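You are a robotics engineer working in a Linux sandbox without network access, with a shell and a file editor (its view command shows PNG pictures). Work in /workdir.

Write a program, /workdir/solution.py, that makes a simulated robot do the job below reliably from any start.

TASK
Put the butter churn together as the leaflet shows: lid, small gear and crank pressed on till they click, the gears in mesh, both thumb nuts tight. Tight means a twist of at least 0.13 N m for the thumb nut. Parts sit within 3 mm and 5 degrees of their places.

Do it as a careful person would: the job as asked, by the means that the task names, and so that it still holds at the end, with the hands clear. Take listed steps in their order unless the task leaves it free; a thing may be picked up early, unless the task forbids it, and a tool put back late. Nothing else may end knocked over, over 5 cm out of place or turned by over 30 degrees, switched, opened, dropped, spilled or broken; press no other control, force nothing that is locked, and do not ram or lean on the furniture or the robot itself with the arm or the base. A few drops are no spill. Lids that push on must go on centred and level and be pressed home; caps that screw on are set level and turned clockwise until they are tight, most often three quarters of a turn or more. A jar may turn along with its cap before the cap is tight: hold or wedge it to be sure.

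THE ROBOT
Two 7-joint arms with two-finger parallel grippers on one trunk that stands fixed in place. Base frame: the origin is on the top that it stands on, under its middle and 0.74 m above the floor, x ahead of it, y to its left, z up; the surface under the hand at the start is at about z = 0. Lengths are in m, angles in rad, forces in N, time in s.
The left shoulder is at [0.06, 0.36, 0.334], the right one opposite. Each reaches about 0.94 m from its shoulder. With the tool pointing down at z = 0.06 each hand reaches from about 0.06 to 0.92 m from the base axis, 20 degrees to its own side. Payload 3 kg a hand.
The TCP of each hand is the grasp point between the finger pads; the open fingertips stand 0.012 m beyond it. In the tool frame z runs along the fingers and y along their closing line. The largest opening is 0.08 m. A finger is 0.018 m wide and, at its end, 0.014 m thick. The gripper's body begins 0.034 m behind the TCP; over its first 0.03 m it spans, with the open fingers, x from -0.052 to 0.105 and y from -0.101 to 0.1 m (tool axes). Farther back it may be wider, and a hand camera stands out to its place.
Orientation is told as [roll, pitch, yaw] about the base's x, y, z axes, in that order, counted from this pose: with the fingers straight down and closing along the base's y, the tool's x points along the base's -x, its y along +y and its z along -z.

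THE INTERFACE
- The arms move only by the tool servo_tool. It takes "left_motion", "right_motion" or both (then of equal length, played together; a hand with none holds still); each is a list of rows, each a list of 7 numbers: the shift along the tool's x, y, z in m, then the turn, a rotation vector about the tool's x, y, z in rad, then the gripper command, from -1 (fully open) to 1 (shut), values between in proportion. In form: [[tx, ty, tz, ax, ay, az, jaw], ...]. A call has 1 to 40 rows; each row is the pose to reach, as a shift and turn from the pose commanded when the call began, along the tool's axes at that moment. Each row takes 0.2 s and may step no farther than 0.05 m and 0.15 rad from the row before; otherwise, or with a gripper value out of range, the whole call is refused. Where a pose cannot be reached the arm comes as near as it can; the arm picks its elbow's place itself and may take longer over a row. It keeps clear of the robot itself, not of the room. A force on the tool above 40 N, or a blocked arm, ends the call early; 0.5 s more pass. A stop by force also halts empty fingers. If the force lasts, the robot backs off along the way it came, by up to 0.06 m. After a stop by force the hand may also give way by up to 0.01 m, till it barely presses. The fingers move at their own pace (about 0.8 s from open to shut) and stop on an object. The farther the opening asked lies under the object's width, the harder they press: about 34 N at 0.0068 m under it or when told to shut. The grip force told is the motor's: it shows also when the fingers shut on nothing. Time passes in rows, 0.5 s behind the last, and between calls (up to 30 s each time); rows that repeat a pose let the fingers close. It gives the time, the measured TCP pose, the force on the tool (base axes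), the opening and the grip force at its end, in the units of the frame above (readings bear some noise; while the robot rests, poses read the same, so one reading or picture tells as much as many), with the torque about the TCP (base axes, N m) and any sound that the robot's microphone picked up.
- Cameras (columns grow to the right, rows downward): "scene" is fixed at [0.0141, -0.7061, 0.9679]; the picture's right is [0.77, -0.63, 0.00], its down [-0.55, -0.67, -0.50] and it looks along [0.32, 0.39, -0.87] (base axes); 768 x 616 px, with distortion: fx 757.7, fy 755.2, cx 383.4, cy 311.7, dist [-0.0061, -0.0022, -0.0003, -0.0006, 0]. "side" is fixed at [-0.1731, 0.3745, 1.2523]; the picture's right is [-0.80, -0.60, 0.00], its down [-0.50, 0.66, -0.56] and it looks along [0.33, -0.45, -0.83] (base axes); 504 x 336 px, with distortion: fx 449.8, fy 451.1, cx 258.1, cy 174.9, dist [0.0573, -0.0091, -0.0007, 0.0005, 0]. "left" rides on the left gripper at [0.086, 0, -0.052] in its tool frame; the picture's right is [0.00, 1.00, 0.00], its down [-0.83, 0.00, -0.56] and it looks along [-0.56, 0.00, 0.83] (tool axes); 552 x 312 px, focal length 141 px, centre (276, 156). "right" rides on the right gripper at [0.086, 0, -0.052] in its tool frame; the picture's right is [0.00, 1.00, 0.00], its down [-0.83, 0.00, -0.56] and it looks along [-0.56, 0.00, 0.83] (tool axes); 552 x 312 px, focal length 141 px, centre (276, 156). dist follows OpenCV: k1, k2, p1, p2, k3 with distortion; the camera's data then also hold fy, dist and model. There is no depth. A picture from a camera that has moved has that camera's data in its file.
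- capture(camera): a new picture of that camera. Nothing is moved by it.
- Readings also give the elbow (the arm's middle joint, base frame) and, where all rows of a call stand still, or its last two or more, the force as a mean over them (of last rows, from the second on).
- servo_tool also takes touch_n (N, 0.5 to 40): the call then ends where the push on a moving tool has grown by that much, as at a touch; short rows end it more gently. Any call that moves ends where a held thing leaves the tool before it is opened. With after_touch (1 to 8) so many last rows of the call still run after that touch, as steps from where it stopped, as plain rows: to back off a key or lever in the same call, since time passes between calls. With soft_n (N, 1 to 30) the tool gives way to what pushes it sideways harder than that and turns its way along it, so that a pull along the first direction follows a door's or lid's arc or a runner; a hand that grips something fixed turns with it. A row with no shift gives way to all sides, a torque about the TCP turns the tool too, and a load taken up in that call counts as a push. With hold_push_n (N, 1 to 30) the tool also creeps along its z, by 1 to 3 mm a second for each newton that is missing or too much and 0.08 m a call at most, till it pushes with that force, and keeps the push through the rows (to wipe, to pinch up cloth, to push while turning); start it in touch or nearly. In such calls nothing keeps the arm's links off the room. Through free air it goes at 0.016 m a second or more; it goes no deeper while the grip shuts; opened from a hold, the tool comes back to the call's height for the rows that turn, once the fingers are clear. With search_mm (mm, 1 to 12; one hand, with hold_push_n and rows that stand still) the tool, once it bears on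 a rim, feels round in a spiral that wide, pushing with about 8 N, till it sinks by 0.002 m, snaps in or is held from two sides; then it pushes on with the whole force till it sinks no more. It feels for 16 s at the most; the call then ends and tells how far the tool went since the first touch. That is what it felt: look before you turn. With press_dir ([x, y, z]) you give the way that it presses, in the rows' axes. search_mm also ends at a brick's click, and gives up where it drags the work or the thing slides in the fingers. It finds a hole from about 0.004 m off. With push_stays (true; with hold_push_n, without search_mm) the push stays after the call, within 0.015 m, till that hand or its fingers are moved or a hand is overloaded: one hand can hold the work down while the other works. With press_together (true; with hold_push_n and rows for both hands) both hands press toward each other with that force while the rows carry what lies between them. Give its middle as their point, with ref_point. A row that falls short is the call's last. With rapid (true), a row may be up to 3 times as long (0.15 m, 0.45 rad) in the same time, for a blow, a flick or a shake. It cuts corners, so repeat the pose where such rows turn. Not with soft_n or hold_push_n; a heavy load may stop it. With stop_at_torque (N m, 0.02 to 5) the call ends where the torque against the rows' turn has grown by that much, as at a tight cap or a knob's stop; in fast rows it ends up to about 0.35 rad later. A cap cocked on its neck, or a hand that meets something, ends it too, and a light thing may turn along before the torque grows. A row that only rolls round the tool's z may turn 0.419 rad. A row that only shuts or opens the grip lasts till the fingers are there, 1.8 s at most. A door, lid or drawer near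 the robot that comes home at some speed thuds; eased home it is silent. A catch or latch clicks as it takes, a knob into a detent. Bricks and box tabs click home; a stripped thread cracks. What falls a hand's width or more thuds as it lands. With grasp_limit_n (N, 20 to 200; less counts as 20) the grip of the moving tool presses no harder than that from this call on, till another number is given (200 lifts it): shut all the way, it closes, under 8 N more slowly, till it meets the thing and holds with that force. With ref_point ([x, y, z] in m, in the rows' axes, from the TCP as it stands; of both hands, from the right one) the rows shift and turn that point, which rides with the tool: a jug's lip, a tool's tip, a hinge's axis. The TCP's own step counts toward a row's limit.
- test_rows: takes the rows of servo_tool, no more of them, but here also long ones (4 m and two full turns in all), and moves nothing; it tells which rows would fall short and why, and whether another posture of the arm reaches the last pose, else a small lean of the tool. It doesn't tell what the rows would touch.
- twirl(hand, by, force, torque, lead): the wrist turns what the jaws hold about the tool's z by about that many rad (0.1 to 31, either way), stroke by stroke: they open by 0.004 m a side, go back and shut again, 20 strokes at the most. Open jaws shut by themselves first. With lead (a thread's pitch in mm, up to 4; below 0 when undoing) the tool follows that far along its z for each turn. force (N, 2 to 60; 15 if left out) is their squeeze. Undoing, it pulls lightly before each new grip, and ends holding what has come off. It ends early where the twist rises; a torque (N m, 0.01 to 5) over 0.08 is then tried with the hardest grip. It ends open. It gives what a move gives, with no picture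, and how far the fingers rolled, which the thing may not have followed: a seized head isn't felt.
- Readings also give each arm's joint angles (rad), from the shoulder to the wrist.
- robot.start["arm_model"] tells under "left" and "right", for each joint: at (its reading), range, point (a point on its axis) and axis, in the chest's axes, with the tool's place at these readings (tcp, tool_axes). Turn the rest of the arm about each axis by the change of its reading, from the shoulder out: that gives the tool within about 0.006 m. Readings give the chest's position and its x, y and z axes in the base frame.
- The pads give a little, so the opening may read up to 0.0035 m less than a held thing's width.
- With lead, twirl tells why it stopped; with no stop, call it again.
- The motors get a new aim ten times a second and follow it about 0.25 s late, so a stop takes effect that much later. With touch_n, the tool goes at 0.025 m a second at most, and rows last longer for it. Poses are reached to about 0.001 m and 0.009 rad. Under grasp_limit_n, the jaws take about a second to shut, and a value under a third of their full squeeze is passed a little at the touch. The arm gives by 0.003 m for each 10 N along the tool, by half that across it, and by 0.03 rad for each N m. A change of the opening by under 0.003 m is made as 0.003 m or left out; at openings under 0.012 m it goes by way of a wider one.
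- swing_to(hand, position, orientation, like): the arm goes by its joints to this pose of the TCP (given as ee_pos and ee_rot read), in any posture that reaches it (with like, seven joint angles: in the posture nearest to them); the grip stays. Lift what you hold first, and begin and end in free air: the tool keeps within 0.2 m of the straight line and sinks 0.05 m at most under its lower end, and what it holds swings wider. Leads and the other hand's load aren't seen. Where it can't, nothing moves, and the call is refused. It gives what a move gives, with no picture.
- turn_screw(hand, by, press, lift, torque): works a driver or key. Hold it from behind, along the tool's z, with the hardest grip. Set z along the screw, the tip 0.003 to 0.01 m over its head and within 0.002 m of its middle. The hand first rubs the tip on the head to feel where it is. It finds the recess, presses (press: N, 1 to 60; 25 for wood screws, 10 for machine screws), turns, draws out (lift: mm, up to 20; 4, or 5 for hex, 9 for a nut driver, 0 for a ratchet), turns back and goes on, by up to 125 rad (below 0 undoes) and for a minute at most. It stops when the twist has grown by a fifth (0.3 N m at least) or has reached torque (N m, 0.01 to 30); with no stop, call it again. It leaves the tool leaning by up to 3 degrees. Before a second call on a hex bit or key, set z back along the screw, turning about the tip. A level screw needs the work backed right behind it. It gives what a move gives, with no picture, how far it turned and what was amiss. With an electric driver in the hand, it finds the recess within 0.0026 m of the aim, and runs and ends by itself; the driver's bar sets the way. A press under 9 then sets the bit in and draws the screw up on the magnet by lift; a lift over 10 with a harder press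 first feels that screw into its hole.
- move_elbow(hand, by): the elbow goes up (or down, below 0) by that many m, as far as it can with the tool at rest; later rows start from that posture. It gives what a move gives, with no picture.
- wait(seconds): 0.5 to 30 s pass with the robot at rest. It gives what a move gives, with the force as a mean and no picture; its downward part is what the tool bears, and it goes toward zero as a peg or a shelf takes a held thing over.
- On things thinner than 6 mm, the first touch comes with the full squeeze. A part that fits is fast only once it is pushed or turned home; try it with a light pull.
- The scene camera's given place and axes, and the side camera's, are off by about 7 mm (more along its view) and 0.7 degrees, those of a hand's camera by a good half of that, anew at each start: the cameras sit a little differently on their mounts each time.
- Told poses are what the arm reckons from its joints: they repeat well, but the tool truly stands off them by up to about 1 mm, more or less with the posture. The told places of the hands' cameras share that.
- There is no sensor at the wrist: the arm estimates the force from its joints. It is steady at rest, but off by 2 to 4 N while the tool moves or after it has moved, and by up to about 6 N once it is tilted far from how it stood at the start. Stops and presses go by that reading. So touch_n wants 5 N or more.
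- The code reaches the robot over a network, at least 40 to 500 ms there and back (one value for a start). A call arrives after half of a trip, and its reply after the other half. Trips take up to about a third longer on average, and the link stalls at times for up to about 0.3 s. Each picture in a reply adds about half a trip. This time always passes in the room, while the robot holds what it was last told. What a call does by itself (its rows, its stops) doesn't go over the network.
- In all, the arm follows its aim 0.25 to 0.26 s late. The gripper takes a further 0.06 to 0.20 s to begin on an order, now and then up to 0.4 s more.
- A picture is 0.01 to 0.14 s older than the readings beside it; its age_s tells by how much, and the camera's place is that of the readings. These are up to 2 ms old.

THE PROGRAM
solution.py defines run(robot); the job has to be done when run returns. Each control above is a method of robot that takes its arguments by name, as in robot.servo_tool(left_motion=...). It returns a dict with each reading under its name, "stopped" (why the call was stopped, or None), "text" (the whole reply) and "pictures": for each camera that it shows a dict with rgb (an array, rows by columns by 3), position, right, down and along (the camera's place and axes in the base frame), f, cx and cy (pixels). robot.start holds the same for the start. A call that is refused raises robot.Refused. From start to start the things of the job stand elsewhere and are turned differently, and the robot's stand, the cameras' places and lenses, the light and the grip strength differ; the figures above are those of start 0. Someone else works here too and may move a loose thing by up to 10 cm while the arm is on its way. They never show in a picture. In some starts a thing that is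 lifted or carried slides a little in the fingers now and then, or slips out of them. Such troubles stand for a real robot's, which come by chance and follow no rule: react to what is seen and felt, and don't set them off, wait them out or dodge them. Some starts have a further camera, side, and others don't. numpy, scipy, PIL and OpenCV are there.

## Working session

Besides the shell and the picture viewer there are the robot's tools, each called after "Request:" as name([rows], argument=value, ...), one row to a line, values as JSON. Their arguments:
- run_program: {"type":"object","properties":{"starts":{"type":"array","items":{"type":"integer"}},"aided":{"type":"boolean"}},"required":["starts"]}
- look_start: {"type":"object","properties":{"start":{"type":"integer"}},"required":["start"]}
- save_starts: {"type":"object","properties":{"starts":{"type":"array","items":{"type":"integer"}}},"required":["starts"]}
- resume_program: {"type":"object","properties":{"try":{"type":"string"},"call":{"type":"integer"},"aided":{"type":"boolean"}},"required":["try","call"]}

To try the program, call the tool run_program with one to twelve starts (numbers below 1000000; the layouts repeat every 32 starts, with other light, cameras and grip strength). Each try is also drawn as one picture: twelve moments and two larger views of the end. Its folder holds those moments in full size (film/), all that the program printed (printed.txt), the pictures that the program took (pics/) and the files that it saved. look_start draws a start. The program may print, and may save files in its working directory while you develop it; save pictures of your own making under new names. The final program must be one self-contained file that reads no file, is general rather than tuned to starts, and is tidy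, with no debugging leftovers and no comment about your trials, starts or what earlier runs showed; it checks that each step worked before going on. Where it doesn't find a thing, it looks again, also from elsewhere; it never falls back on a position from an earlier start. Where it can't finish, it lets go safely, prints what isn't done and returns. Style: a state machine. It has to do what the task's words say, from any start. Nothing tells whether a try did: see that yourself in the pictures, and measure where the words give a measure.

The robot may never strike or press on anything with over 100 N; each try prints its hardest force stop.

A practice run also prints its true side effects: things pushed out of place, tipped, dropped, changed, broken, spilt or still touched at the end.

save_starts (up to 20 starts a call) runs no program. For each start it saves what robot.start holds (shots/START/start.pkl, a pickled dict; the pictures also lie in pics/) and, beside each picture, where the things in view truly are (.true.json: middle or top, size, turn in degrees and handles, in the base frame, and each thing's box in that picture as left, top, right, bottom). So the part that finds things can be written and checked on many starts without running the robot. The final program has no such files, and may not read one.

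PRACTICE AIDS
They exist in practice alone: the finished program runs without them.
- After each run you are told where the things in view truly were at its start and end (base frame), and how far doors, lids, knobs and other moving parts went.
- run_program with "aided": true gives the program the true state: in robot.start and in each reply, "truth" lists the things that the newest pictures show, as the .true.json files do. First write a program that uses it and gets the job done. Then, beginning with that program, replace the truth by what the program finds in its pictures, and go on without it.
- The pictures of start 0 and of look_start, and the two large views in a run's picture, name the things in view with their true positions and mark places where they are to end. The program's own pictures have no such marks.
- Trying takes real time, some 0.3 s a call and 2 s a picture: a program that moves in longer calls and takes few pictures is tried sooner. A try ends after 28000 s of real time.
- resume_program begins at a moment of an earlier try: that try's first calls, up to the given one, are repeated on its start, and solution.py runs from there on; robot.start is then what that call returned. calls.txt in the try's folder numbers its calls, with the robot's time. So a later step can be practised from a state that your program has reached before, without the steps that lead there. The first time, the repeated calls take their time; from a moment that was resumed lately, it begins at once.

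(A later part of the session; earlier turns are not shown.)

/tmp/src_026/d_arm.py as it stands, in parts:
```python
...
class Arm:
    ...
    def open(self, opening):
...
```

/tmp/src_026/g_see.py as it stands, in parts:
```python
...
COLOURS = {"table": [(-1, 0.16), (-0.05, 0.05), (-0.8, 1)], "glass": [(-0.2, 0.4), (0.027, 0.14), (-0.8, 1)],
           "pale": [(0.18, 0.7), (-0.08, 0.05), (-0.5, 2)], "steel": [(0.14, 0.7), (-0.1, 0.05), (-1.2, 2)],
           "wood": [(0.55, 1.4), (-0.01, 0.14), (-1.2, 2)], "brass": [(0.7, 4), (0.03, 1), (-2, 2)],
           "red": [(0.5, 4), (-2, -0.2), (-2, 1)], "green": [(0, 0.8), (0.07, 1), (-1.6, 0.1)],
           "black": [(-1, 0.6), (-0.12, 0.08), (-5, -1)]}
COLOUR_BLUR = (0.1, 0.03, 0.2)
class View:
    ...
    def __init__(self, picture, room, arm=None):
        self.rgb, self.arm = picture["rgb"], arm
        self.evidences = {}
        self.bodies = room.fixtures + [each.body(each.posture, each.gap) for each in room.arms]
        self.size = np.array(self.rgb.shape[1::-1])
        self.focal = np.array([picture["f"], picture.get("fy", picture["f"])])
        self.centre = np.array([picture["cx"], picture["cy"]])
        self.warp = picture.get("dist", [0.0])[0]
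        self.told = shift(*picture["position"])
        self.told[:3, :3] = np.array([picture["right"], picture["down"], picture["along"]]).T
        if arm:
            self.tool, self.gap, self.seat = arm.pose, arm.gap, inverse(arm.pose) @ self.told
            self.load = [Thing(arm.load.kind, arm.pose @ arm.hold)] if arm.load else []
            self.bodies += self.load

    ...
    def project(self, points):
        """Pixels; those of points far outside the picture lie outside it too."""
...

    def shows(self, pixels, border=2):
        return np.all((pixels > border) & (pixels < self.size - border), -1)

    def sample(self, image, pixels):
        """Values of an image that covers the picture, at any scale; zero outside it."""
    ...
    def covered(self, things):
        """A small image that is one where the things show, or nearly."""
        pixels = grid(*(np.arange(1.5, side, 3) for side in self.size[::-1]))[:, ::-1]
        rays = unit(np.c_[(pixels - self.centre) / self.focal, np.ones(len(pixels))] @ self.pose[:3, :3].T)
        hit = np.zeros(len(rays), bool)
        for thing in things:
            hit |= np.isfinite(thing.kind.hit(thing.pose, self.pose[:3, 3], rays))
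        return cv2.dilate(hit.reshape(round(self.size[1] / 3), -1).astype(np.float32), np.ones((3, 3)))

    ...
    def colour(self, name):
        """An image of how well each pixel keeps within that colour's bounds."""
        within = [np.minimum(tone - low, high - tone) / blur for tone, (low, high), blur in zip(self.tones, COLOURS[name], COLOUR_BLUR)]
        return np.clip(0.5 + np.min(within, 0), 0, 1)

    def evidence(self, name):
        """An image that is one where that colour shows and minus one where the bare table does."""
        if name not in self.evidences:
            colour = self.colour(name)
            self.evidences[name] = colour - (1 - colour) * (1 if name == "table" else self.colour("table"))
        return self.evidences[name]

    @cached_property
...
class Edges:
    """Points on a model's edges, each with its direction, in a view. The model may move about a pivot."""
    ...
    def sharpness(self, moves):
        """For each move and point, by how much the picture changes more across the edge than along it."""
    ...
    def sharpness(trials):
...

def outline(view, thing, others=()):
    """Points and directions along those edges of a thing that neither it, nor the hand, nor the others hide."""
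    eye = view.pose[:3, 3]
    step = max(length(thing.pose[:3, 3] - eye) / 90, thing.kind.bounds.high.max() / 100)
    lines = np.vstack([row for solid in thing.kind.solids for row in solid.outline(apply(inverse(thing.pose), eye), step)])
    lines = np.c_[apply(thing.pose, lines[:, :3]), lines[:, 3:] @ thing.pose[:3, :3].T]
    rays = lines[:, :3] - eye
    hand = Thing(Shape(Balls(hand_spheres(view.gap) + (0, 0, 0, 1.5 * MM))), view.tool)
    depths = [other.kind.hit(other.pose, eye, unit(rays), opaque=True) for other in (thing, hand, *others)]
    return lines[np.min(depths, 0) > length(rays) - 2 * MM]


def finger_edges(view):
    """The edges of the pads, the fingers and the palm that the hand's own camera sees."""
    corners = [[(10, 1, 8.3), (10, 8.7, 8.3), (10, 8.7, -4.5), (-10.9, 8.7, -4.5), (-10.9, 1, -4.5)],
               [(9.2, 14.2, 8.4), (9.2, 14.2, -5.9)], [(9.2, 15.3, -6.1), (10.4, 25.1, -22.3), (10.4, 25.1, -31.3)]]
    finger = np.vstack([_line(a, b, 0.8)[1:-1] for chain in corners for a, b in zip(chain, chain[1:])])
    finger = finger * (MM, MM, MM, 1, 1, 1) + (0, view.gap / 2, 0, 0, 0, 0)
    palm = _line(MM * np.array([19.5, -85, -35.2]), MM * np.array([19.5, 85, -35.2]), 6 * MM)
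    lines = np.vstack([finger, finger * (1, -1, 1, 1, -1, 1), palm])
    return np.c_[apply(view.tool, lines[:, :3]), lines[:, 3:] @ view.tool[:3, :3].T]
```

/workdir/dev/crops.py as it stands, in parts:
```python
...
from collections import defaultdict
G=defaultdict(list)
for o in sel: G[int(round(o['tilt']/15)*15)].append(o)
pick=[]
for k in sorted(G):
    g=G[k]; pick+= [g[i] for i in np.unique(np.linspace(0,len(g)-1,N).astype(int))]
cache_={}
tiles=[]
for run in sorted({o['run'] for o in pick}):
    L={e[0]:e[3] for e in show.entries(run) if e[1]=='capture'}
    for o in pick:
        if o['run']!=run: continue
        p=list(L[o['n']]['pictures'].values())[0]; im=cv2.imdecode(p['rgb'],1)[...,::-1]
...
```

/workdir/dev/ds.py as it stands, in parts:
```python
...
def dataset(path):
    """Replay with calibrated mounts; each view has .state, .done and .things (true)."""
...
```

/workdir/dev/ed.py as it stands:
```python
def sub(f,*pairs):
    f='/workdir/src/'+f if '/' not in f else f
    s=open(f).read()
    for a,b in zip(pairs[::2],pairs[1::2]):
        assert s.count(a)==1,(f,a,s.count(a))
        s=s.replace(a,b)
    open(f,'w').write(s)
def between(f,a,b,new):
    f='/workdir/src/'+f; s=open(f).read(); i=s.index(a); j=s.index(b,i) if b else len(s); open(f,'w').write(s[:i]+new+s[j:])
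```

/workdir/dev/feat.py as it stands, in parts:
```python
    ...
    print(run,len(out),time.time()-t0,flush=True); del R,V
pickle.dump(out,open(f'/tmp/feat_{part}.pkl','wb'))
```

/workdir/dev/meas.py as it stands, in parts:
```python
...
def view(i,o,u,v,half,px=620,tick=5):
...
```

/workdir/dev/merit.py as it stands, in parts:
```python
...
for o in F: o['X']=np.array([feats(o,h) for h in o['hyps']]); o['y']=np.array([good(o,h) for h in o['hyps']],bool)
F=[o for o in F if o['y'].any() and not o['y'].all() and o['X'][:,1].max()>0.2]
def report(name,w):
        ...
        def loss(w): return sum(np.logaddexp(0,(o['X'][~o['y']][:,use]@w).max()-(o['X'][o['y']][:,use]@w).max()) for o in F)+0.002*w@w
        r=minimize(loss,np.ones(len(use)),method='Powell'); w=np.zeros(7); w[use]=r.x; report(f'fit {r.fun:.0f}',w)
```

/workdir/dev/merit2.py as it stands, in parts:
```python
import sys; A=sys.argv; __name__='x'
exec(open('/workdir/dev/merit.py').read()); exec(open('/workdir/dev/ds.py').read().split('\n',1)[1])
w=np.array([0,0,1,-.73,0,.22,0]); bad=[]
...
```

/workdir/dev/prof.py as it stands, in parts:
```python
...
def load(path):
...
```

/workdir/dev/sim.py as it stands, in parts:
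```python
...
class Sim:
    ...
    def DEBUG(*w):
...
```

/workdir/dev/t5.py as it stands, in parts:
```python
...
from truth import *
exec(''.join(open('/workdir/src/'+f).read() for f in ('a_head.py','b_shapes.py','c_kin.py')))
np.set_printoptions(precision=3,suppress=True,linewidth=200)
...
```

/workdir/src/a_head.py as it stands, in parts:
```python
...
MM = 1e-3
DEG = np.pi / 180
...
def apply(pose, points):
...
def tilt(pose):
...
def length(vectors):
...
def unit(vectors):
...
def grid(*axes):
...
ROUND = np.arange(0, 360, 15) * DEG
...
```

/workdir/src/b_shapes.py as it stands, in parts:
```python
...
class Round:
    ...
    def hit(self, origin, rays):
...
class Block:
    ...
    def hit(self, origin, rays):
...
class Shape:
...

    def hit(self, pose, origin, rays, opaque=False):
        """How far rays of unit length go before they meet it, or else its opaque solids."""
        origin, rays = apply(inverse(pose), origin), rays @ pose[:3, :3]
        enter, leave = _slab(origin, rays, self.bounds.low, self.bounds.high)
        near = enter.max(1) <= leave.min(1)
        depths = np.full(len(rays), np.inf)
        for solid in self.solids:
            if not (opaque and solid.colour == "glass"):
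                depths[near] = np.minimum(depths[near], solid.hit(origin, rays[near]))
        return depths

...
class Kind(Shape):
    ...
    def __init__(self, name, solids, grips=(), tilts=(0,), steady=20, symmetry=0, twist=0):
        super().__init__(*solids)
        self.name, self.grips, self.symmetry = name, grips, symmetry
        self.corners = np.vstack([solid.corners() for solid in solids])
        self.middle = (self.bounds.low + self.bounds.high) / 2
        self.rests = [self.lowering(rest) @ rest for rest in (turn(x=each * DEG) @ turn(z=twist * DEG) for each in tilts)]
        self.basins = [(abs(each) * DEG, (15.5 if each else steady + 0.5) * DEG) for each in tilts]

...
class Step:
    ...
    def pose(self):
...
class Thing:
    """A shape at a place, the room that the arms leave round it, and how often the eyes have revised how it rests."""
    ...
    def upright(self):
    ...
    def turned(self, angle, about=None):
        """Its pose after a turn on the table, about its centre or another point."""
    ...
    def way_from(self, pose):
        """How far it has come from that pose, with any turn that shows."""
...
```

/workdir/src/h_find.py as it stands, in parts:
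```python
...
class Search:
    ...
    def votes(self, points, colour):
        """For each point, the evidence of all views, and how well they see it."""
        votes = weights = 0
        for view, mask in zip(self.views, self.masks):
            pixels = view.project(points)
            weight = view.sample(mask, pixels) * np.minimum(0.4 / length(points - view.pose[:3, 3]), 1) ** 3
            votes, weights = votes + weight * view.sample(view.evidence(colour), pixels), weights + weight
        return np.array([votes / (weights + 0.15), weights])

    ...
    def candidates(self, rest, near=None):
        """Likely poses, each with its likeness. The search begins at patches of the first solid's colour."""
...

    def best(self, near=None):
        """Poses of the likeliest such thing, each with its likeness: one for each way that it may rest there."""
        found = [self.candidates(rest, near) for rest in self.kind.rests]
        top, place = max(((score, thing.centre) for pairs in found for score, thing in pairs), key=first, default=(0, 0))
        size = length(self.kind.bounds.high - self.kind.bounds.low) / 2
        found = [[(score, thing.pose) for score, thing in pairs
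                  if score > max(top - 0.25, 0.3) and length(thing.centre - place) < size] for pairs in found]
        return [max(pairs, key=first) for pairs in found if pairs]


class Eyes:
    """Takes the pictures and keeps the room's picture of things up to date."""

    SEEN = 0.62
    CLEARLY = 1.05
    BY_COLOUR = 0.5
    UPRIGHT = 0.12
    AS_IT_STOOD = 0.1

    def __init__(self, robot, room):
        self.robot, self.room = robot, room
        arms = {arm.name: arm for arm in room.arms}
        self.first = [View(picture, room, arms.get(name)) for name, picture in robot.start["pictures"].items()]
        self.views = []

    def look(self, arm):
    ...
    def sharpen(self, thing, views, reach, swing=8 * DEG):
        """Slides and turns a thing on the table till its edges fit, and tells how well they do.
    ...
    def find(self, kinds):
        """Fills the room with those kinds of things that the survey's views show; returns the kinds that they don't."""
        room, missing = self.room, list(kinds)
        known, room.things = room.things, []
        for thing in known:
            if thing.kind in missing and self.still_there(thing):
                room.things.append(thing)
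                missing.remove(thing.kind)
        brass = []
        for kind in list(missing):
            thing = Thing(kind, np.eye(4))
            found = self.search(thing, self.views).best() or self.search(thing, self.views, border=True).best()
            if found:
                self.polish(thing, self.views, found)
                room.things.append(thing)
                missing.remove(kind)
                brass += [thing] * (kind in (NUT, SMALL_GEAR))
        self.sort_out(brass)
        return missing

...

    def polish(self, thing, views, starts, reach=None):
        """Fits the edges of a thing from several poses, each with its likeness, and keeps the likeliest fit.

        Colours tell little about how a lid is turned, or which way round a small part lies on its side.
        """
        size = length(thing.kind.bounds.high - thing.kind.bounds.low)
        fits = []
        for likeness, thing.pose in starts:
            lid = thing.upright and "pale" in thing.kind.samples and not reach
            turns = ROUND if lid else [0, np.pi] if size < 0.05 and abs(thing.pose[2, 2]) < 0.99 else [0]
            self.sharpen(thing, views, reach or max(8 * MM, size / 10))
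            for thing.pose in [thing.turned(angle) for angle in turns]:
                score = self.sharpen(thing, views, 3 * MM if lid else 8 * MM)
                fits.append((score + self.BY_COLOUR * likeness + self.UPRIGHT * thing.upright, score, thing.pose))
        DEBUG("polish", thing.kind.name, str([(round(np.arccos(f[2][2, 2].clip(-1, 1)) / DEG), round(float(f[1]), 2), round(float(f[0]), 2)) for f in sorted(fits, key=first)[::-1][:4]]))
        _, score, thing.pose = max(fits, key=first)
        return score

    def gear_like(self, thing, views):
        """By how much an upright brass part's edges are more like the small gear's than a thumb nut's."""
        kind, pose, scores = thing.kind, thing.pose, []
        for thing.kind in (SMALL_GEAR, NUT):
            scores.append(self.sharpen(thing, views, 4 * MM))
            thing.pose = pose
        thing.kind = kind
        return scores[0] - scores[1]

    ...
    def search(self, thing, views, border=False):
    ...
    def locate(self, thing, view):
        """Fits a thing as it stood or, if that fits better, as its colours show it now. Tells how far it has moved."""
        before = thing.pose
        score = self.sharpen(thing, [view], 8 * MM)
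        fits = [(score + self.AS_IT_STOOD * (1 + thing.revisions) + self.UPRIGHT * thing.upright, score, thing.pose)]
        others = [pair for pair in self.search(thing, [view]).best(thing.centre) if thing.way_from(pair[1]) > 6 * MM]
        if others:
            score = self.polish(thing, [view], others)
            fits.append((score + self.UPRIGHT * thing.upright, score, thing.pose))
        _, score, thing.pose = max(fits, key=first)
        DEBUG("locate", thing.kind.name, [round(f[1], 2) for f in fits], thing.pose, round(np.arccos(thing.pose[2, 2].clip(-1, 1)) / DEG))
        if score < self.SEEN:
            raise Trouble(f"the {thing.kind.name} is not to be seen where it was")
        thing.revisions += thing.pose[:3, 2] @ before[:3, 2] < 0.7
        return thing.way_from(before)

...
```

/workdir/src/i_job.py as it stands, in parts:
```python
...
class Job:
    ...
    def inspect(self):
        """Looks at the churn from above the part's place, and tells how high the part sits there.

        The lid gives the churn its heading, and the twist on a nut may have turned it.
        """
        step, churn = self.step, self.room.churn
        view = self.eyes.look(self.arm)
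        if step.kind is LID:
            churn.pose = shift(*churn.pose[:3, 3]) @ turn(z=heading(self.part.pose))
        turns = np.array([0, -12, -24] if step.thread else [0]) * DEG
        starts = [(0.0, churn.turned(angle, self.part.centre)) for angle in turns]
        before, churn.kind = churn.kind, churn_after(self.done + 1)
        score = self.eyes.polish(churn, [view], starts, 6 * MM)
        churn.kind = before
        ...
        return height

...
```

View /workdir/dev/m.png

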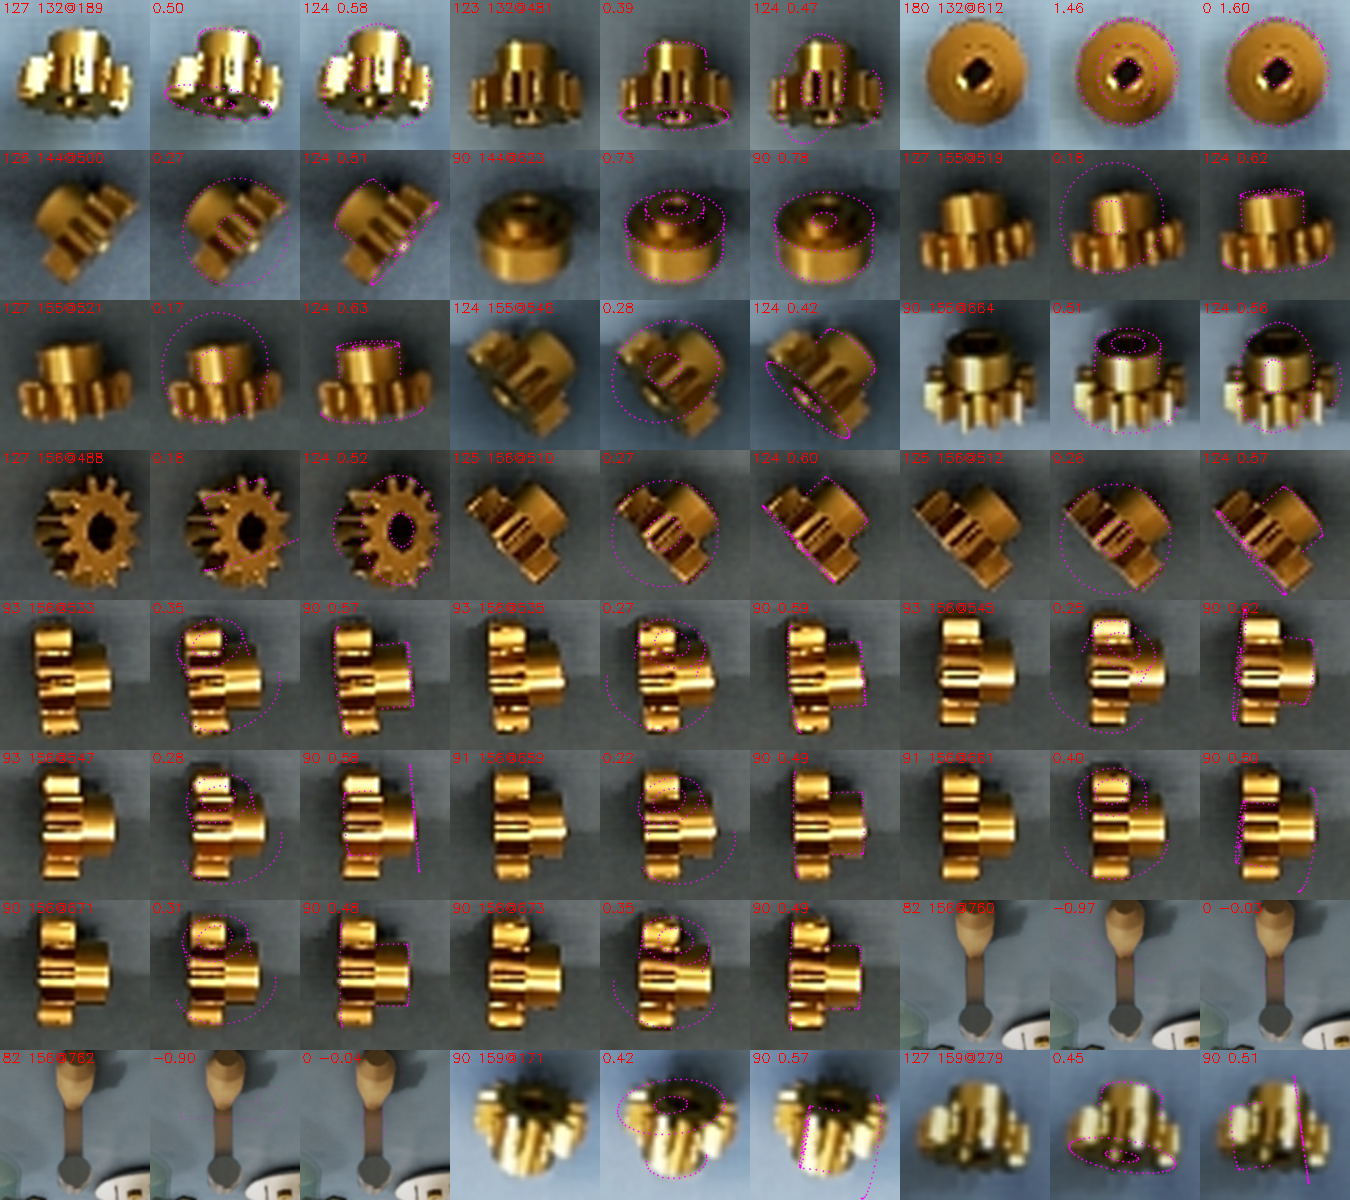

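```bash
cd /workdir; export OMP_NUM_THREADS=1; python - <<'E'
exec(open('/workdir/dev/ed.py').read())
sub('/workdir/dev/merit.py',"F=[o for o in F if o['y'].any()","""G=defaultdict(list)
for o in F: G[(o['run'],o['kind'],tuple((o['c']*300).round()),round(o['tilt']/8),round(o['yaw']/8))].append(o)
for g in G.values():
    o=g[0]
    if not 20<o['tilt']<160 or o['kind'] not in ('small gear','thumb nut'): continue
    ok=np.array([abs(tilt(h['pose'])/DEG-o['tilt'])<14 for h in o['hyps']])
    if not ok.any(): continue
    S=sum(x['X']@np.array([0,0,1,-.7,0,1,0])*min(1,0.15/x['d']) for x in g); j=np.where(ok,S,-99).argmax()
    for x in g: x['y']=np.array([h['pose'][:3,2]@o['hyps'][j]['pose'][:3,2]>0.85 and k for h,k in zip(x['hyps'],ok)])
F=[o for o in F if not (o['run'].endswith('156') and o['n'] in(760,762))]
F=[o for o in F if o['y'].any()""")
E
timeout 500 python dev/merit.py
```

```text
{'small gear': np.float64(463.5386107407408), 'thumb nut': np.float64(398.37341000000004), 'sleeve': np.float64(478.4674766666666), 'large gear': np.float64(1625.3390166666663), 'crank': np.float64(1261.620025925926), 'paddle': np.float64(6242.407722222221)}
mean [1. 0. 0. 0. 0. 0. 0.] crankf:0/9 crankn:0/26 large gf:0/10 large gn:0/6 paddlef:0/9 paddlen:0/16 sleevef:0/33 sleeven:0/44 small gf:18/38 small gn:19/62 thumb nf:2/11 thumb nn:4/30 ALL 43
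old [1.  0.5 0.  0.  0.  0.  0. ] crankf:0/9 crankn:1/26 large gf:0/10 large gn:0/6 paddlef:0/9 paddlen:0/16 sleevef:0/33 sleeven:0/44 small gf:11/38 small gn:16/62 thumb nf:2/11 thumb nn:4/30 ALL 34
edge [ 0.   0.   1.  -0.6  0.   0.   0. ] crankf:0/9 crankn:0/26 large gf:0/10 large gn:0/6 paddlef:0/9 paddlen:0/16 sleevef:0/33 sleeven:0/44 small gf:17/38 small gn:17/62 thumb nf:4/11 thumb nn:2/30 ALL 40
silc [0. 0. 0. 0. 1. 0. 0.] crankf:0/9 crankn:2/26 large gf:0/10 large gn:0/6 paddlef:0/9 paddlen:0/16 sleevef:3/33 sleeven:1/44 small gf:14/38 small gn:10/62 thumb nf:4/11 thumb nn:3/30 ALL 37
siln [0. 0. 0. 0. 0. 1. 0.] crankf:0/9 crankn:2/26 large gf:0/10 large gn:0/6 paddlef:0/9 paddlen:0/16 sleevef:3/33 sleeven:1/44 small gf:20/38 small gn:14/62 thumb nf:2/11 thumb nn:4/30 ALL 46
fit 67 [8.39 6.99 0.   0.   0.   0.   0.  ] crankf:0/9 crankn:2/26 large gf:0/10 large gn:0/6 paddlef:0/9 paddlen:0/16 sleevef:0/33 sleeven:0/44 small gf:9/38 small gn:12/62 thumb nf:2/11 thumb nn:4/30 ALL 29
fit 70 [ 0.    0.    9.31 -8.01  0.    0.    0.  ] crankf:0/9 crankn:0/26 large gf:0/10 large gn:0/6 paddlef:0/9 paddlen:0/16 sleevef:0/33 sleeven:0/44 small gf:17/38 small gn:15/62 thumb nf:3/11 thumb nn:2/30 ALL 37
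fit 61 [ 0.    8.03 10.19 -8.87  0.    0.    0.  ] crankf:0/9 crankn:2/26 large gf:0/10 large gn:0/6 paddlef:0/9 paddlen:0/16 sleevef:0/33 sleeven:0/44 small gf:11/38 small gn:12/62 thumb nf:2/11 thumb nn:3/30 ALL 30
fit 37 [  0.     0.    17.55 -10.47  17.41   0.    -3.08] crankf:0/9 crankn:2/26 large gf:0/10 large gn:0/6 paddlef:0/9 paddlen:0/16 sleevef:0/33 sleeven:0/44 small gf:7/38 small gn:3/62 thumb nf:1/11 thumb nn:2/30 ALL 15
fit 28 [  0.     0.    20.35 -10.06   0.    20.36 -12.93] crankf:0/9 crankn:2/26 large gf:0/10 large gn:0/6 paddlef:0/9 paddlen:0/16 sleevef:0/33 sleeven:0/44 small gf:6/38 small gn:1/62 thumb nf:1/11 thumb nn:2/30 ALL 12
fit 40 [  0.     0.    15.9  -11.65   0.    12.52   0.  ] crankf:0/9 crankn:2/26 large gf:0/10 large gn:0/6 paddlef:0/9 paddlen:0/16 sleevef:0/33 sleeven:0/44 small gf:8/38 small gn:4/62 thumb nf:2/11 thumb nn:2/30 ALL 18
fit 38 [  0.     0.    16.51 -10.48  17.28   0.     0.  ] crankf:0/9 crankn:2/26 large gf:0/10 large gn:0/6 paddlef:0/9 paddlen:0/16 sleevef:0/33 sleeven:0/44 small gf:10/38 small gn:3/62 thumb nf:1/11 thumb nn:2/30 ALL 18
fit 47 [ 9.17  0.    0.    0.   12.77  0.    0.  ] crankf:0/9 crankn:2/26 large gf:0/10 large gn:0/6 paddlef:0/9 paddlen:0/16 sleevef:0/33 sleeven:0/44 small gf:8/38 small gn:6/62 thumb nf:2/11 thumb nn:4/30 ALL 22
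fit 47 [9.69 0.   0.   0.   0.   9.89 0.  ] crankf:0/9 crankn:2/26 large gf:0/10 large gn:0/6 paddlef:0/9 paddlen:0/16 sleevef:0/33 sleeven:0/44 small gf:6/38 small gn:6/62 thumb nf:2/11 thumb nn:4/30 ALL 20
fit 26 [  4.19  -7.35  16.71  -5.09   4.49  22.3  -14.93] crankf:0/9 crankn:1/26 large gf:0/10 large gn:0/6 paddlef:0/9 paddlen:0/16 sleevef:0/33 sleeven:0/44 small gf:6/38 small gn:1/62 thumb nf:0/11 thumb nn:2/30 ALL 10
```

```bash
cd /workdir; export OMP_NUM_THREADS=1; python - <<'E'
exec(open('/workdir/dev/ed.py').read())
sub('b_shapes.py','''    def hit(self, pose, origin, rays, opaque=False):
        """How far rays of unit length go before they meet it, or else its opaque solids."""''','''    def hit(self, pose, origin, rays, through=()):
        """How far rays of unit length go before they meet it; they go through solids of the given colours."""''',
'''if not (opaque and solid.colour == "glass"):''','''if solid.colour not in through:''',
'''        self.middle = (self.bounds.low + self.bounds.high) / 2
        self.rests''','''        self.middle = (self.bounds.low + self.bounds.high) / 2
        self.size = length(self.bounds.high - self.bounds.low)
        self.rests''')
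sub('g_see.py','unit(rays), opaque=True)','unit(rays), ["glass"])',
'''        pixels = grid(*(np.arange(1.5, side, 3) for side in self.size[::-1]))[:, ::-1]
        rays = unit(np.c_[(pixels - self.centre) / self.focal, np.ones(len(pixels))] @ self.pose[:3, :3].T)
''','''        rays = self.rays(grid(*(np.arange(1.5, side, 3) for side in self.size[::-1]))[:, ::-1])
''',
'''    def shows(self, pixels''','''    def rays(self, pixels):
        return unit(np.c_[(pixels - self.centre) / self.focal, np.ones(len(pixels))] @ self.pose[:3, :3].T)

    def shows(self, pixels''',
'''def outline(view, thing, others=()):''','''def spacing(view, thing):
    """How far apart the points on a thing's edges are taken."""
    return max(length(thing.pose[:3, 3] - view.pose[:3, 3]) / 90, thing.kind.bounds.high.max() / 100)


def outline(view, thing, others=()):''',
'''    eye = view.pose[:3, 3]
    step = max(length(thing.pose[:3, 3] - eye) / 90, thing.kind.bounds.high.max() / 100)
''','''    eye, step = view.pose[:3, 3], spacing(view, thing)
''',
'''def finger_edges(view):''','''def edge_support(view, thing, others=()):
    """How much a picture's edges speak for a pose: each of the thing's edges that shows adds, each that doesn't takes away."""
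    edges = Edges(view, outline(view, thing, others), thing.pose, spacing(view, thing) / thing.kind.size / 3)
    return (edges.sharpness(np.zeros((1, 6)))[0] - 0.5) @ edges.weights if len(edges.points) else 0.0


def area_support(view, thing):
    """How well a thing's silhouette fills the gap in the table's colour. Steel may mirror the table, so it doesn't count."""
    corners = np.clip(view.project(apply(thing.pose, thing.kind.corners)), 0, view.size)
    pixels = grid(*np.linspace(corners.min(0), corners.max(0), 40).T)
    inside = np.isfinite(thing.kind.hit(thing.pose, view.pose[:3, 3], view.rays(pixels), ["steel"]))
    gains = view.sample(view.free, pixels[None]) * (0.2 - view.sample(view.colour("table"), pixels[None]))
    return 8 * np.mean(inside * gains) * np.ptp(corners, axis=0).prod() / (thing.kind.size / MM) ** 2


def finger_edges(view):''',
'''        within = [np.minimum(tone - low, high - tone) / blur for tone, (low, high), blur in zip(self.tones, COLOURS[name], COLOUR_BLUR)]
        return np.clip(0.5 + np.min(within, 0), 0, 1)
''','''        if name not in self.colours:
            within = [np.minimum(tone - low, high - tone) / blur
                      for tone, (low, high), blur in zip(self.tones, COLOURS[name], COLOUR_BLUR)]
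            self.colours[name] = np.clip(0.5 + np.min(within, 0), 0, 1)
        return self.colours[name]
''',
'''        if name not in self.evidences:
            colour = self.colour(name)
            self.evidences[name] = colour - (1 - colour) * (1 if name == "table" else self.colour("table"))
        return self.evidences[name]
''','''        colour = self.colour(name)
        return colour - (1 - colour) * (1 if name == "table" else self.colour("table"))
''','self.evidences = {}','self.colours = {}')
sub('g_see.py','''    def evidence(self, name):
        """An image that is one where that colour shows and minus one where the bare table does."""
        colour = self.colour(name)
        return colour - (1 - colour) * (1 if name == "table" else self.colour("table"))
''','''    def evidence(self, name, pixels):
        """One where that colour shows, and minus one where the bare table does."""
        colour = self.sample(self.colour(name), pixels)
        return colour - (1 - colour) * (1 if name == "table" else self.sample(self.colour("table"), pixels))
''')
sub('h_find.py','view.sample(view.evidence(colour), pixels)','view.evidence(colour, pixels)')
E
grep -n "evidence" dev/*.py | cut -c1-120 | head; cat > dev/feat2.py <<'E'
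exec(open('/workdir/dev/ds.py').read())
part=int(sys.argv[1]); F=pickle.load(open(f'/tmp/feat_{part}.pkl','rb')); K={k.name:k for k in NAMES.values()}
for run in sorted({o['run'] for o in F}):
    R=dataset(run); V={v.n:v for v in R.views}
    for o in F:
        if o['run']!=run: continue
        v=V[o['n']]
        for h in o['hyps']:
            th=Thing(K[o['kind']],h['pose']); h['new']=np.array([edge_support(v,th),area_support(v,th)])
        v.colours={}
pickle.dump(F,open(f'/tmp/feat_{part}.pkl','wb'))
E
(timeout 500 python dev/feat2.py 0 &); timeout 500 python dev/feat2.py 1; sleep 5; cat > dev/merit3.py <<'E'
__name__='x'; exec(open('/workdir/dev/merit.py').read())
for o in F: o['X']=np.array([[h['mean'],*h['new']] for h in o['hyps']])
from scipy.optimize import minimize
for use in ([1,2],[0,1,2]):
    def loss(w): return sum(np.logaddexp(0,(o['X'][~o['y']][:,use]@w).max()-(o['X'][o['y']][:,use]@w).max()) for o in F)+0.002*w@w
    r=minimize(loss,np.ones(len(use)),method='Powell'); w=np.zeros(3); w[use]=r.x; report(f'fit {r.fun:.0f}',w)
w=np.array([0,1,1.]); report('plain',w)
for o in F:
    s=o['X']@w; m=s[o['y']].max()-s[~o['y']].max(); j=np.where(~o['y'],s,-9).argmax()
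    if m<0 or (o['kind']=='thumb nut' and o['tilt']>170): print(o['kind'],o['run'][-3:],o['n'],round(o['d'],2),o['tilt'],'as',round(tilt(o['hyps'][j]['pose'])/DEG),round(m,3))
for k in ('thumb nut','small gear','sleeve','crank'):
    print(k,np.sort([ (o['X']@w)[o['y']].max()-(o['X']@w)[~o['y']].max() for o in F if o['kind']==k and o['tilt']<10]).round(2))
E
timeout 300 python dev/merit3.py
```

```text
dev/feat.py:11:    ev=np.array([v.sample(v.evidence(s.colour),P[None])[0] for s in S])[idx,np.arange(len(P))]
dev/feat.py:37:        v.evidences={}
dev/t21.py:13:        out+=f' {v.done}:{e:.0f}({lk:.2f},{f[0][0] if f else 0:.2f})'; v.__dict__.pop('slopes',None); v.ev
dev/t22.py:11:            v=min(g,key=lambda v:length(v.project(c.centre)-v.centre)); tiles+=[v.rgb[:,120:432,::-1],np.u
dev/t22.py:12:        for v in g: v.evidences={}
dev/t25.py:15:        for v in vs: v.__dict__.pop('slopes',None); v.evidences={}
dev/t26.py:12:        print(path[-2:],k.name[:7],f'z{v.tool[2,3]:.2f} {s0:.2f}',*res,flush=True); v.__dict__.pop('slopes
dev/t31.py:9:    for v in vs: v.__dict__.pop('slopes',None); v.evidences={}
fit 45 [ 0.   16.9  16.72] crankf:0/9 crankn:2/26 large gf:0/10 large gn:0/6 paddlef:0/9 paddlen:0/16 sleevef:0/33 sleeven:0/44 small gf:11/38 small gn:4/62 thumb nf:3/11 thumb nn:2/30 ALL 22
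fit 43 [ 3.91 13.53 14.7 ] crankf:0/9 crankn:2/26 large gf:0/10 large gn:0/6 paddlef:0/9 paddlen:0/16 sleevef:0/33 sleeven:0/44 small gf:11/38 small gn:3/62 thumb nf:3/11 thumb nn:2/30 ALL 21
plain [0. 1. 1.] crankf:0/9 crankn:2/26 large gf:0/10 large gn:0/6 paddlef:0/9 paddlen:0/16 sleevef:0/33 sleeven:0/44 small gf:11/38 small gn:4/62 thumb nf:2/11 thumb nn:2/30 ALL 21
thumb nut 132 612 0.16 180 as 0 -0.061
small gear 132 631 0.3 180 as 0 -0.029
small gear 148 50 0.31 90 as 124 -0.025
small gear 156 33 0.17 0 as 180 -0.009
small gear 156 262 0.2 126 as 180 -0.02
small gear 156 508 0.29 125 as 124 -0.095
crank 156 659 0.16 82 as 0 -0.034
crank 156 661 0.16 82 as 0 -0.248
small gear 144 498 0.28 126 as 124 -0.005
thumb nut 144 585 0.2 180 as 0 0.053
thumb nut 144 588 0.2 180 as 0 -0.008
thumb nut 144 590 0.16 180 as 0 0.132
small gear 155 118 0.31 90 as 90 -0.033
small gear 155 546 0.15 124 as 90 -0.001
small gear 155 573 0.31 91 as 124 -0.016
small gear 155 623 0.3 91 as 0 -0.041
small gear 155 626 0.3 91 as 0 -0.085
small gear 155 662 0.31 90 as 124 -0.007
small gear 155 664 0.14 90 as 124 -0.108
small gear 159 171 0.15 90 as 124 -0.047
small gear 159 296 0.27 180 as 124 -0.031
thumb nut 159 504 0.18 90 as 90 -0.036
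thumb nut 159 689 0.3 90 as 180 -0.022
thumb nut [0.17 0.22 0.22 0.23 0.24 0.24 0.24 0.24 0.26 0.27 0.27 0.27 0.27 0.28 0.29 0.3  0.3  0.34 0.35 0.38 0.45 0.47 0.5 ]
small gear [-0.01  0.01  0.03  0.07  0.07  0.1   0.22  0.39  0.52  0.56  0.71  1.29  1.31]
sleeve [0.23 0.25 0.35 0.5  0.58 0.67 0.72 0.79 0.8  0.81 0.84 0.88 0.95 0.97 0.99 1.09 1.16 1.17 1.28 1.4  1.48 1.63 1.64 1.79 1.81 1.92 1.93 1.94 1.99 2.   2.02 2.02]
crank [0.39 0.45 0.47 0.51 0.52 0.53 0.61 0.64 0.66 0.67 0.7  0.72 0.72 0.74 0.77 0.78 1.01 1.09 1.17]
```

```bash
cd /workdir; export OMP_NUM_THREADS=1; cat > dev/feat2.py <<'E'
exec(open('/workdir/dev/ds.py').read())
part=int(sys.argv[1]); F=pickle.load(open(f'/tmp/feat_{part}.pkl','rb')); K={k.name:k for k in NAMES.values()}
COLOURS.update(a=[(-1,0.22),(-1,1),(-1.3,1)],b=[(-1,0.3),(-1,1),(-1.2,2)],c=[(-1,0.4),(-1,1),(-1.1,0.7)],d=[(-1,0.3),(-0.07,0.07),(-1.2,0.7)])
def area(view,thing):
    corners = np.clip(view.project(apply(thing.pose, thing.kind.corners)), 0, view.size)
    pixels = grid(*np.linspace(corners.min(0), corners.max(0), 40).T)
    inside = np.isfinite(thing.kind.hit(thing.pose, view.pose[:3, 3], view.rays(pixels), ["steel"]))*view.sample(view.free, pixels[None])
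    return np.array([np.mean(inside*x) for x in [1]+[view.sample(view.colour(c), pixels[None]) for c in ('table','a','b','c','d')]])*8* np.ptp(corners, axis=0).prod() / (thing.kind.size / MM) ** 2
for run in sorted({o['run'] for o in F}):
    R=dataset(run); V={v.n:v for v in R.views}
    for o in F:
        if o['run']!=run: continue
        v=V[o['n']]
        for h in o['hyps']:
            th=Thing(K[o['kind']],h['pose']); e=Edges(v, outline(v, th), th.pose, spacing(v, th) / th.kind.size / 3)
            h['new']=np.r_[edge_support(v,th),e.weights.sum(),area(v,th)]
        if o['kind']=='crank' and o['n'] in (659,661): 
            cv2.imwrite(f'/tmp/c{o["n"]}.png',cv2.resize(v.rgb[...,::-1],None,fx=1.3,fy=1.3)); print(v.project(o['c'])*1.3)
        v.colours={}
pickle.dump(F,open(f'/tmp/feat_{part}.pkl','wb'))
E
(timeout 500 python dev/feat2.py 0 &); timeout 500 python dev/feat2.py 1; sleep 5; cat > dev/merit3.py <<'E'
__name__='x'; exec(open('/workdir/dev/merit.py').read())
F=[o for o in F if not (o['run'].endswith('156') and o['kind']=='crank' and o['n'] in(659,661))]
for o in F: o['X']=np.array([[h['mean'],*h['new']] for h in o['hyps']])
from scipy.optimize import minimize
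for use in ([1,2,3,k] for k in range(4,9)):
    def loss(w): return sum(np.logaddexp(0,(o['X'][~o['y']][:,use]@w).max()-(o['X'][o['y']][:,use]@w).max()) for o in F)+0.002*w@w
    r=minimize(loss,np.array([10,0,3,-15.]),method='Powell'); w=np.zeros(9); w[use]=r.x; report(f'fit {r.fun:.0f}',w)
E
timeout 300 python dev/merit3.py; python -c "
import cv2,numpy as np
cv2.imwrite('dev/m.png',np.hstack([cv2.imread(f'/tmp/c{i}.png') for i in (659,661)]))"
```

```text
[ 22.3 154.7]
[ 28.4 156. ]
fit 34 [  0.    17.85  -0.78   3.01 -30.9    0.     0.     0.     0.  ] crankf:0/9 crankn:0/24 large gf:0/10 large gn:0/6 paddlef:0/9 paddlen:0/16 sleevef:0/33 sleeven:0/44 small gf:9/38 small gn:2/62 thumb nf:1/11 thumb nn:2/30 ALL 14
fit 26 [  0.    19.97   0.35   6.02   0.   -34.02   0.     0.     0.  ] crankf:0/9 crankn:0/24 large gf:0/10 large gn:0/6 paddlef:0/9 paddlen:0/16 sleevef:0/33 sleeven:0/44 small gf:5/38 small gn:2/62 thumb nf:1/11 thumb nn:2/30 ALL 10
fit 41 [  0.    17.62  -2.33   6.09   0.     0.   -14.2    0.     0.  ] crankf:0/9 crankn:0/24 large gf:0/10 large gn:0/6 paddlef:0/9 paddlen:0/16 sleevef:0/33 sleeven:0/44 small gf:10/38 small gn:5/62 thumb nf:2/11 thumb nn:2/30 ALL 19
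fit 48 [ 0.   14.16 -2.9   4.65  0.    0.    0.   -9.55  0.  ] crankf:0/9 crankn:0/24 large gf:0/10 large gn:0/6 paddlef:0/9 paddlen:0/16 sleevef:0/33 sleeven:0/44 small gf:9/38 small gn:4/62 thumb nf:3/11 thumb nn:2/30 ALL 18
fit 41 [  0.    17.68  -2.34   6.09   0.     0.     0.     0.   -14.15] crankf:0/9 crankn:0/24 large gf:0/10 large gn:0/6 paddlef:0/9 paddlen:0/16 sleevef:0/33 sleeven:0/44 small gf:10/38 small gn:5/62 thumb nf:2/11 thumb nn:2/30 ALL 19
```

```bash
cd /workdir; export OMP_NUM_THREADS=1; python - <<'E'
exec(open('/workdir/dev/ed.py').read())
sub('g_see.py','''"black": [(-1, 0.6), (-0.12, 0.08), (-5, -1)]}''','''"black": [(-1, 0.6), (-0.12, 0.08), (-5, -1)], "table or shadow": [(-1, 0.22), (-1, 1), (-1.3, 1)]}''',
'''(0.2 - view.sample(view.colour("table"), pixels[None]))''','''(0.18 - view.sample(view.colour("table or shadow"), pixels[None]))''',
'return 8 * np.mean','return 13.5 * np.mean')
between('h_find.py','    def best(self, near=None):','class Eyes:','''    def best(self, near=None):
        """Poses of the likeliest such thing: one for each way that it may rest there."""
        found = [self.candidates(rest, near) for rest in self.kind.rests]
        top, place = max(((score, thing.centre) for pairs in found for score, thing in pairs), key=first, default=(0, 0))
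        found = [[(score, thing.pose) for score, thing in pairs
                  if score > max(top - 0.25, 0.3) and length(thing.centre - place) < self.kind.size / 2] for pairs in found]
        return [max(pairs, key=first)[1] for pairs in found if pairs]


''')
between('h_find.py','    def polish(self','    def gear_like','''    def variants(self, thing, views, pose):
        """Poses to fit from. Colours tell little about how a lid is turned, or which way a small part lies."""
        thing.pose = pose
        if thing.kind.size > 0.05 or abs(pose[2, 2]) > 0.99:
            self.sharpen(thing, views, max(8 * MM, thing.kind.size / 10))
            if not (thing.upright and "pale" in thing.kind.samples):
                return [thing.pose]
        return [thing.turned(angle) for angle in ROUND]

    def merit(self, thing, views, score):
        """What speaks for a fitted pose. The sharpness of its edges is not enough to tell how a part rests."""
        if len(thing.kind.rests) == 1:
            return score
        others = [other for other in self.room.things if other is not thing]
        return 0.2 * score + sum(edge_support(view, thing, others) + area_support(view, thing) for view in views)

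    def likeliest(self, thing, views, poses, reach, upright=0.0):
        """Fits a thing from each pose and keeps the best fit, with a bonus if upright. Tells its merit and sharpness."""
        fits = []
        for thing.pose in poses:
            score = self.sharpen(thing, views, reach)
            fits.append((self.merit(thing, views, score) + upright * thing.upright, thing.pose))
        DEBUG("polish", thing.kind.name, str([(round(tilt(f[1]) / DEG), round(float(f[0]), 2)) for f in sorted(fits, key=first)[::-1][:4]]))
        merit, thing.pose = max(fits, key=first)
        return merit, self.sharpen(thing, views, 4 * MM)

    def polish(self, thing, views, starts, upright=0.0):
        poses = [pose for start in starts for pose in self.variants(thing, views, start)]
        return self.likeliest(thing, views, poses, 4 * MM, upright)

''')
sub('h_find.py','self.polish(thing, self.views, found)','self.polish(thing, self.views, found, self.UPRIGHT)',
'''        fits = [(score + self.AS_IT_STOOD * (1 + thing.revisions) + self.UPRIGHT * thing.upright, score, thing.pose)]
        others = [pair for pair in self.search(thing, [view]).best(thing.centre) if thing.way_from(pair[1]) > 6 * MM]
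        if others:
            score = self.polish(thing, [view], others)
            fits.append((score + self.UPRIGHT * thing.upright, score, thing.pose))
''','''        fits = [(self.merit(thing, [view], score) + self.AS_IT_STOOD * (1 + thing.revisions), score, thing.pose)]
        others = [pose for pose in self.search(thing, [view]).best(thing.centre) if thing.way_from(pose) > 6 * MM]
        if others:
            fits.append((*self.polish(thing, [view], others), thing.pose))
''','[round(f[1], 2) for f in fits], thing.pose','[(round(float(f[0]), 2), round(float(f[1]), 2)) for f in fits].__repr__(), thing.pose',
'AS_IT_STOOD = 0.1','AS_IT_STOOD = 0.12')
sub('i_job.py','''        starts = [(0.0, churn.turned(angle, self.part.centre)) for angle in turns]''','''        starts = [churn.turned(angle, self.part.centre) for angle in turns]''',
'score = self.eyes.polish(churn, [view], starts, 6 * MM)','_, score = self.eyes.likeliest(churn, [view], starts, 8 * MM)')
E
ls dev/*.py | tr '\n' ' '; grep -l "job.survey\|eyes.find" dev/*.py; cat dev/sim.py | head -70
```

```text
dev/aid.py dev/ba.py dev/cal.py dev/cam.py dev/col.py dev/crops.py dev/ds.py dev/ed.py dev/ex1.py dev/ex10.py dev/ex11.py dev/ex12.py dev/ex13.py dev/ex14.py dev/ex2.py dev/ex3.py dev/ex4.py dev/ex5.py dev/ex6.py dev/ex7.py dev/ex8.py dev/ex9.py dev/feat.py dev/feat2.py dev/fing.py dev/fing2.py dev/fing3.py dev/fing4.py dev/fing5.py dev/fitmast.py dev/fitmast2.py dev/fitmast3.py dev/fitmast4.py dev/held.py dev/kin.py dev/lay.py dev/lay2.py dev/lib0.py dev/load.py dev/logger.py dev/meas.py dev/meas2.py dev/meas3.py dev/merit.py dev/merit2.py dev/merit3.py dev/mkds.py dev/mont.py dev/ov.py dev/plantest.py dev/prof.py dev/prof2.py dev/runlog.py dev/show.py dev/sim.py dev/sv1.py dev/t1.py dev/t10.py dev/t11.py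 dev/t12.py dev/t13.py dev/t14.py dev/t15.py dev/t16.py dev/t17.py dev/t18.py dev/t19.py dev/t2.py dev/t20.py dev/t21.py dev/t22.py dev/t23.py dev/t24.py dev/t25.py dev/t26.py dev/t27.py dev/t28.py dev/t29.py dev/t3.py dev/t30.py dev/t31.py dev/t32.py dev/t33.py dev/t34.py dev/t35.py dev/t36.py dev/t4.py dev/t5.py dev/t6.py dev/t7.py dev/t8.py dev/t9.py dev/tab.py dev/tab2.py dev/tab3.py dev/tones.py dev/truth.py dev/ds.py
dev/t16.py
exec(open('/workdir/dev/load.py').read())
import show
RGB={'pale':(200,190,185),'steel':(170,170,175),'wood':(205,155,105),'brass':(190,135,35),'red':(165,25,30),'green':(60,90,65),'black':(22,24,28),None:(150,140,120)}
class Sim:
    class Refused(Exception): pass
    def __init__(s,k,events=()):
        s.start=dict(start(k)); s.A={n:Arm(s,n) for n in ('left','right')}; s.T=[true_thing(t) for t in truth(k)]; s.t=0; s.n=0; s.events=dict(events); s.lifts=0
        cx,cy,yaw,hx,hy=pickle.load(open('/workdir/dev/tables.pkl','rb'))[k]; s.table=Thing(Shape(Block((-hx/MM,hx/MM),(-hy/MM,hy/MM),(-30,0))),shift(cx,cy)@turn(z=yaw))
        s.seat={n:inverse(a.pose)@View(s.start['pictures'][n],Room(list(s.A.values())),a).told for n,a in s.A.items()}; s.held={n:None for n in s.A}; s.on=[]; s.prog={}; s.jar=[t for t in s.T if t.kind is JAR][0]; s.heard=''; s.tw=0; s.warned=set()
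        for a in s.A.values(): a.pose=a.chain.tool(a.posture)[0]
    def reply(s,stopped=None):
        s.n+=1; r={'stopped':stopped,'text':s.heard,'t':s.t}; s.heard=''
        for n,a in s.A.items(): r.update({n+'_ee_pos':a.pose[:3,3],n+'_ee_rot':Rotation.from_matrix((a.pose@DOWN)[:3,:3]).as_euler('xyz'),n+'_joint angles':a.posture,n+'_finger_gap':a.gap,n+'_wrist_force':[0,0,0],n+'_moment':[0,0,s.tw]})
        s.tw=0; return r
    def put(s,n,q):
        a=s.A[n]; a.posture=q; a.pose=a.chain.tool(q)[0]; h=s.held[n]
        if h: h[0].pose=a.pose@h[1]
        c,r=a.chain.spheres(q,hand_spheres(a.gap))
        for t in s.T:
            d=(t.kind.distance(t.pose,c[0],0.1)-r).min()
            if not(h and h[0] is t) and d<-0.003 and t not in s.warned: s.warned.add(t); print(f' [HIT {t.kind.name} {d*1e3:.0f} c{s.n}]',end='')
    def swing_to(s,hand,like,**k):
        a=s.A[hand]; s.t+=0.7+np.abs(like-a.posture).max()/0.7
        for q in np.linspace(a.posture,like,8): s.put(hand,q)
        h=s.held[hand]
        if h and s.events.get(s.lifts):
            ev=s.events.pop(s.lifts); print(f' [{ev[0]} {h[0].kind.name}]',end='')
            if ev[0]=='drop':
                h[0].pose=shift(*h[2][:2,3]+(0.015,0.01))@turn(z=1.0)@h[0].kind.rests[min(ev[1],len(h[0].kind.rests)-1)]; s.held[hand]=None; a.gap=0
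            if ev[0]=='slide': s.held[hand]=(h[0],shift(ev[1],0,ev[2])@h[1],h[2]); s.put(hand,a.posture)
        return s.reply()
    def support(s,th):
        p=th.pose[:3,3]; d=length(p[:2]-s.jar.pose[:2,3])
        if d>0.06 and th.kind is not CRANK or d>0.045: return p[2]-min((apply(th.pose,v)[:,2].min() for v in th.kind.samples.values()))+0.002 if not th.upright else 0,None
        st=STEPS[len([t for t in s.on if t is not th])]; lid=[t for t in s.T if t.kind is LID][0]; base=shift(*s.jar.pose[:3,3])@turn(z=heading(lid.pose))
        e=length((base@st.pose())[:2,3]-p[:2])
        return ((st.seat[2]+st.thread*(1-min(s.prog.get(th,0),38)/38))*MM,st) if e<0.002 else (st.entry*MM,None)
    def servo_tool(s,touch_n=None,stop_at_torque=None,**k):
        n='left' if 'left_motion' in k else 'right'; a=s.A[n]; P=a.pose; last=np.zeros(6); rows=k[n+'_motion']; s.t+=0.7
        assert 1<=len(rows)<=40
        for row in map(np.array,rows):
            d=row[:6]-last; last=row[:6]; s.t+=0.2
            assert length(d[:3])<=0.05 and length(d[3:])<=(0.419 if length(d[:5])<1e-9 else 0.15),d
            T=P@shift(*row[:3])@turn(*row[3:6]); h=s.held[n]; stop=None; want=(1-row[6])*0.04
            if h and want>a.gap:
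                z,st=s.support(h[0]); s.held[n]=None
                if st: s.on+=[h[0]]*(h[0] not in s.on)
                else: h[0].pose=shift(*h[0].pose[:2,3])@turn(z=heading(h[0].pose))@(np.eye(4) if h[0].pose[2,2]>0.85 else h[0].kind.rests[1])
                h=None
            if not h:
                a.gap=want
                for t in s.T:
                    for g in getattr(t.kind,'grips',()):
                        off=apply(inverse(a.pose)@t.pose,np.array(g.point)*MM)-(0,0,PAD_MIDDLE)
                        if want<g.width*MM and length(off)<0.009 and (g.across is None or abs((a.pose[:3,1]@t.pose[:3,:3])@g.across)>0.9):
                            a.gap=g.width*MM; s.held[n]=(t,shift(y=-off[1])@inverse(a.pose)@t.pose,t.pose); s.lifts+=t not in s.on
            elif T[2,3]<a.pose[2,3]+1e-4:
                z,st=s.support(h[0]); foot=(T@h[1])[2,3]
                if foot<z:
                    T=shift(z=z-foot)@T; stop='touch' if touch_n else None
                    if st and st.clicks and (touch_n or 0)>20: s.heard='heard: snap'
                if st and st.thread and d[5]>0:
                    s.prog[h[0]]=s.prog.get(h[0],0)+d[5]
                    if s.prog[h[0]]>38: s.tw=0.25; stop='torque' if stop_at_torque else None
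            q,ok=a.chain.solve(T[None],a.posture)
            if ok[0] and abs(q[0,6]-a.posture[6])<1: s.put(n,q[0])
            if stop: return s.reply(stop)
        return s.reply()
    def capture(s,camera):
        a=s.A[camera]; C=a.pose@s.seat[camera]; p=dict(s.start['pictures'][camera]); o=C[:3,3]; s.t+=0.3
```

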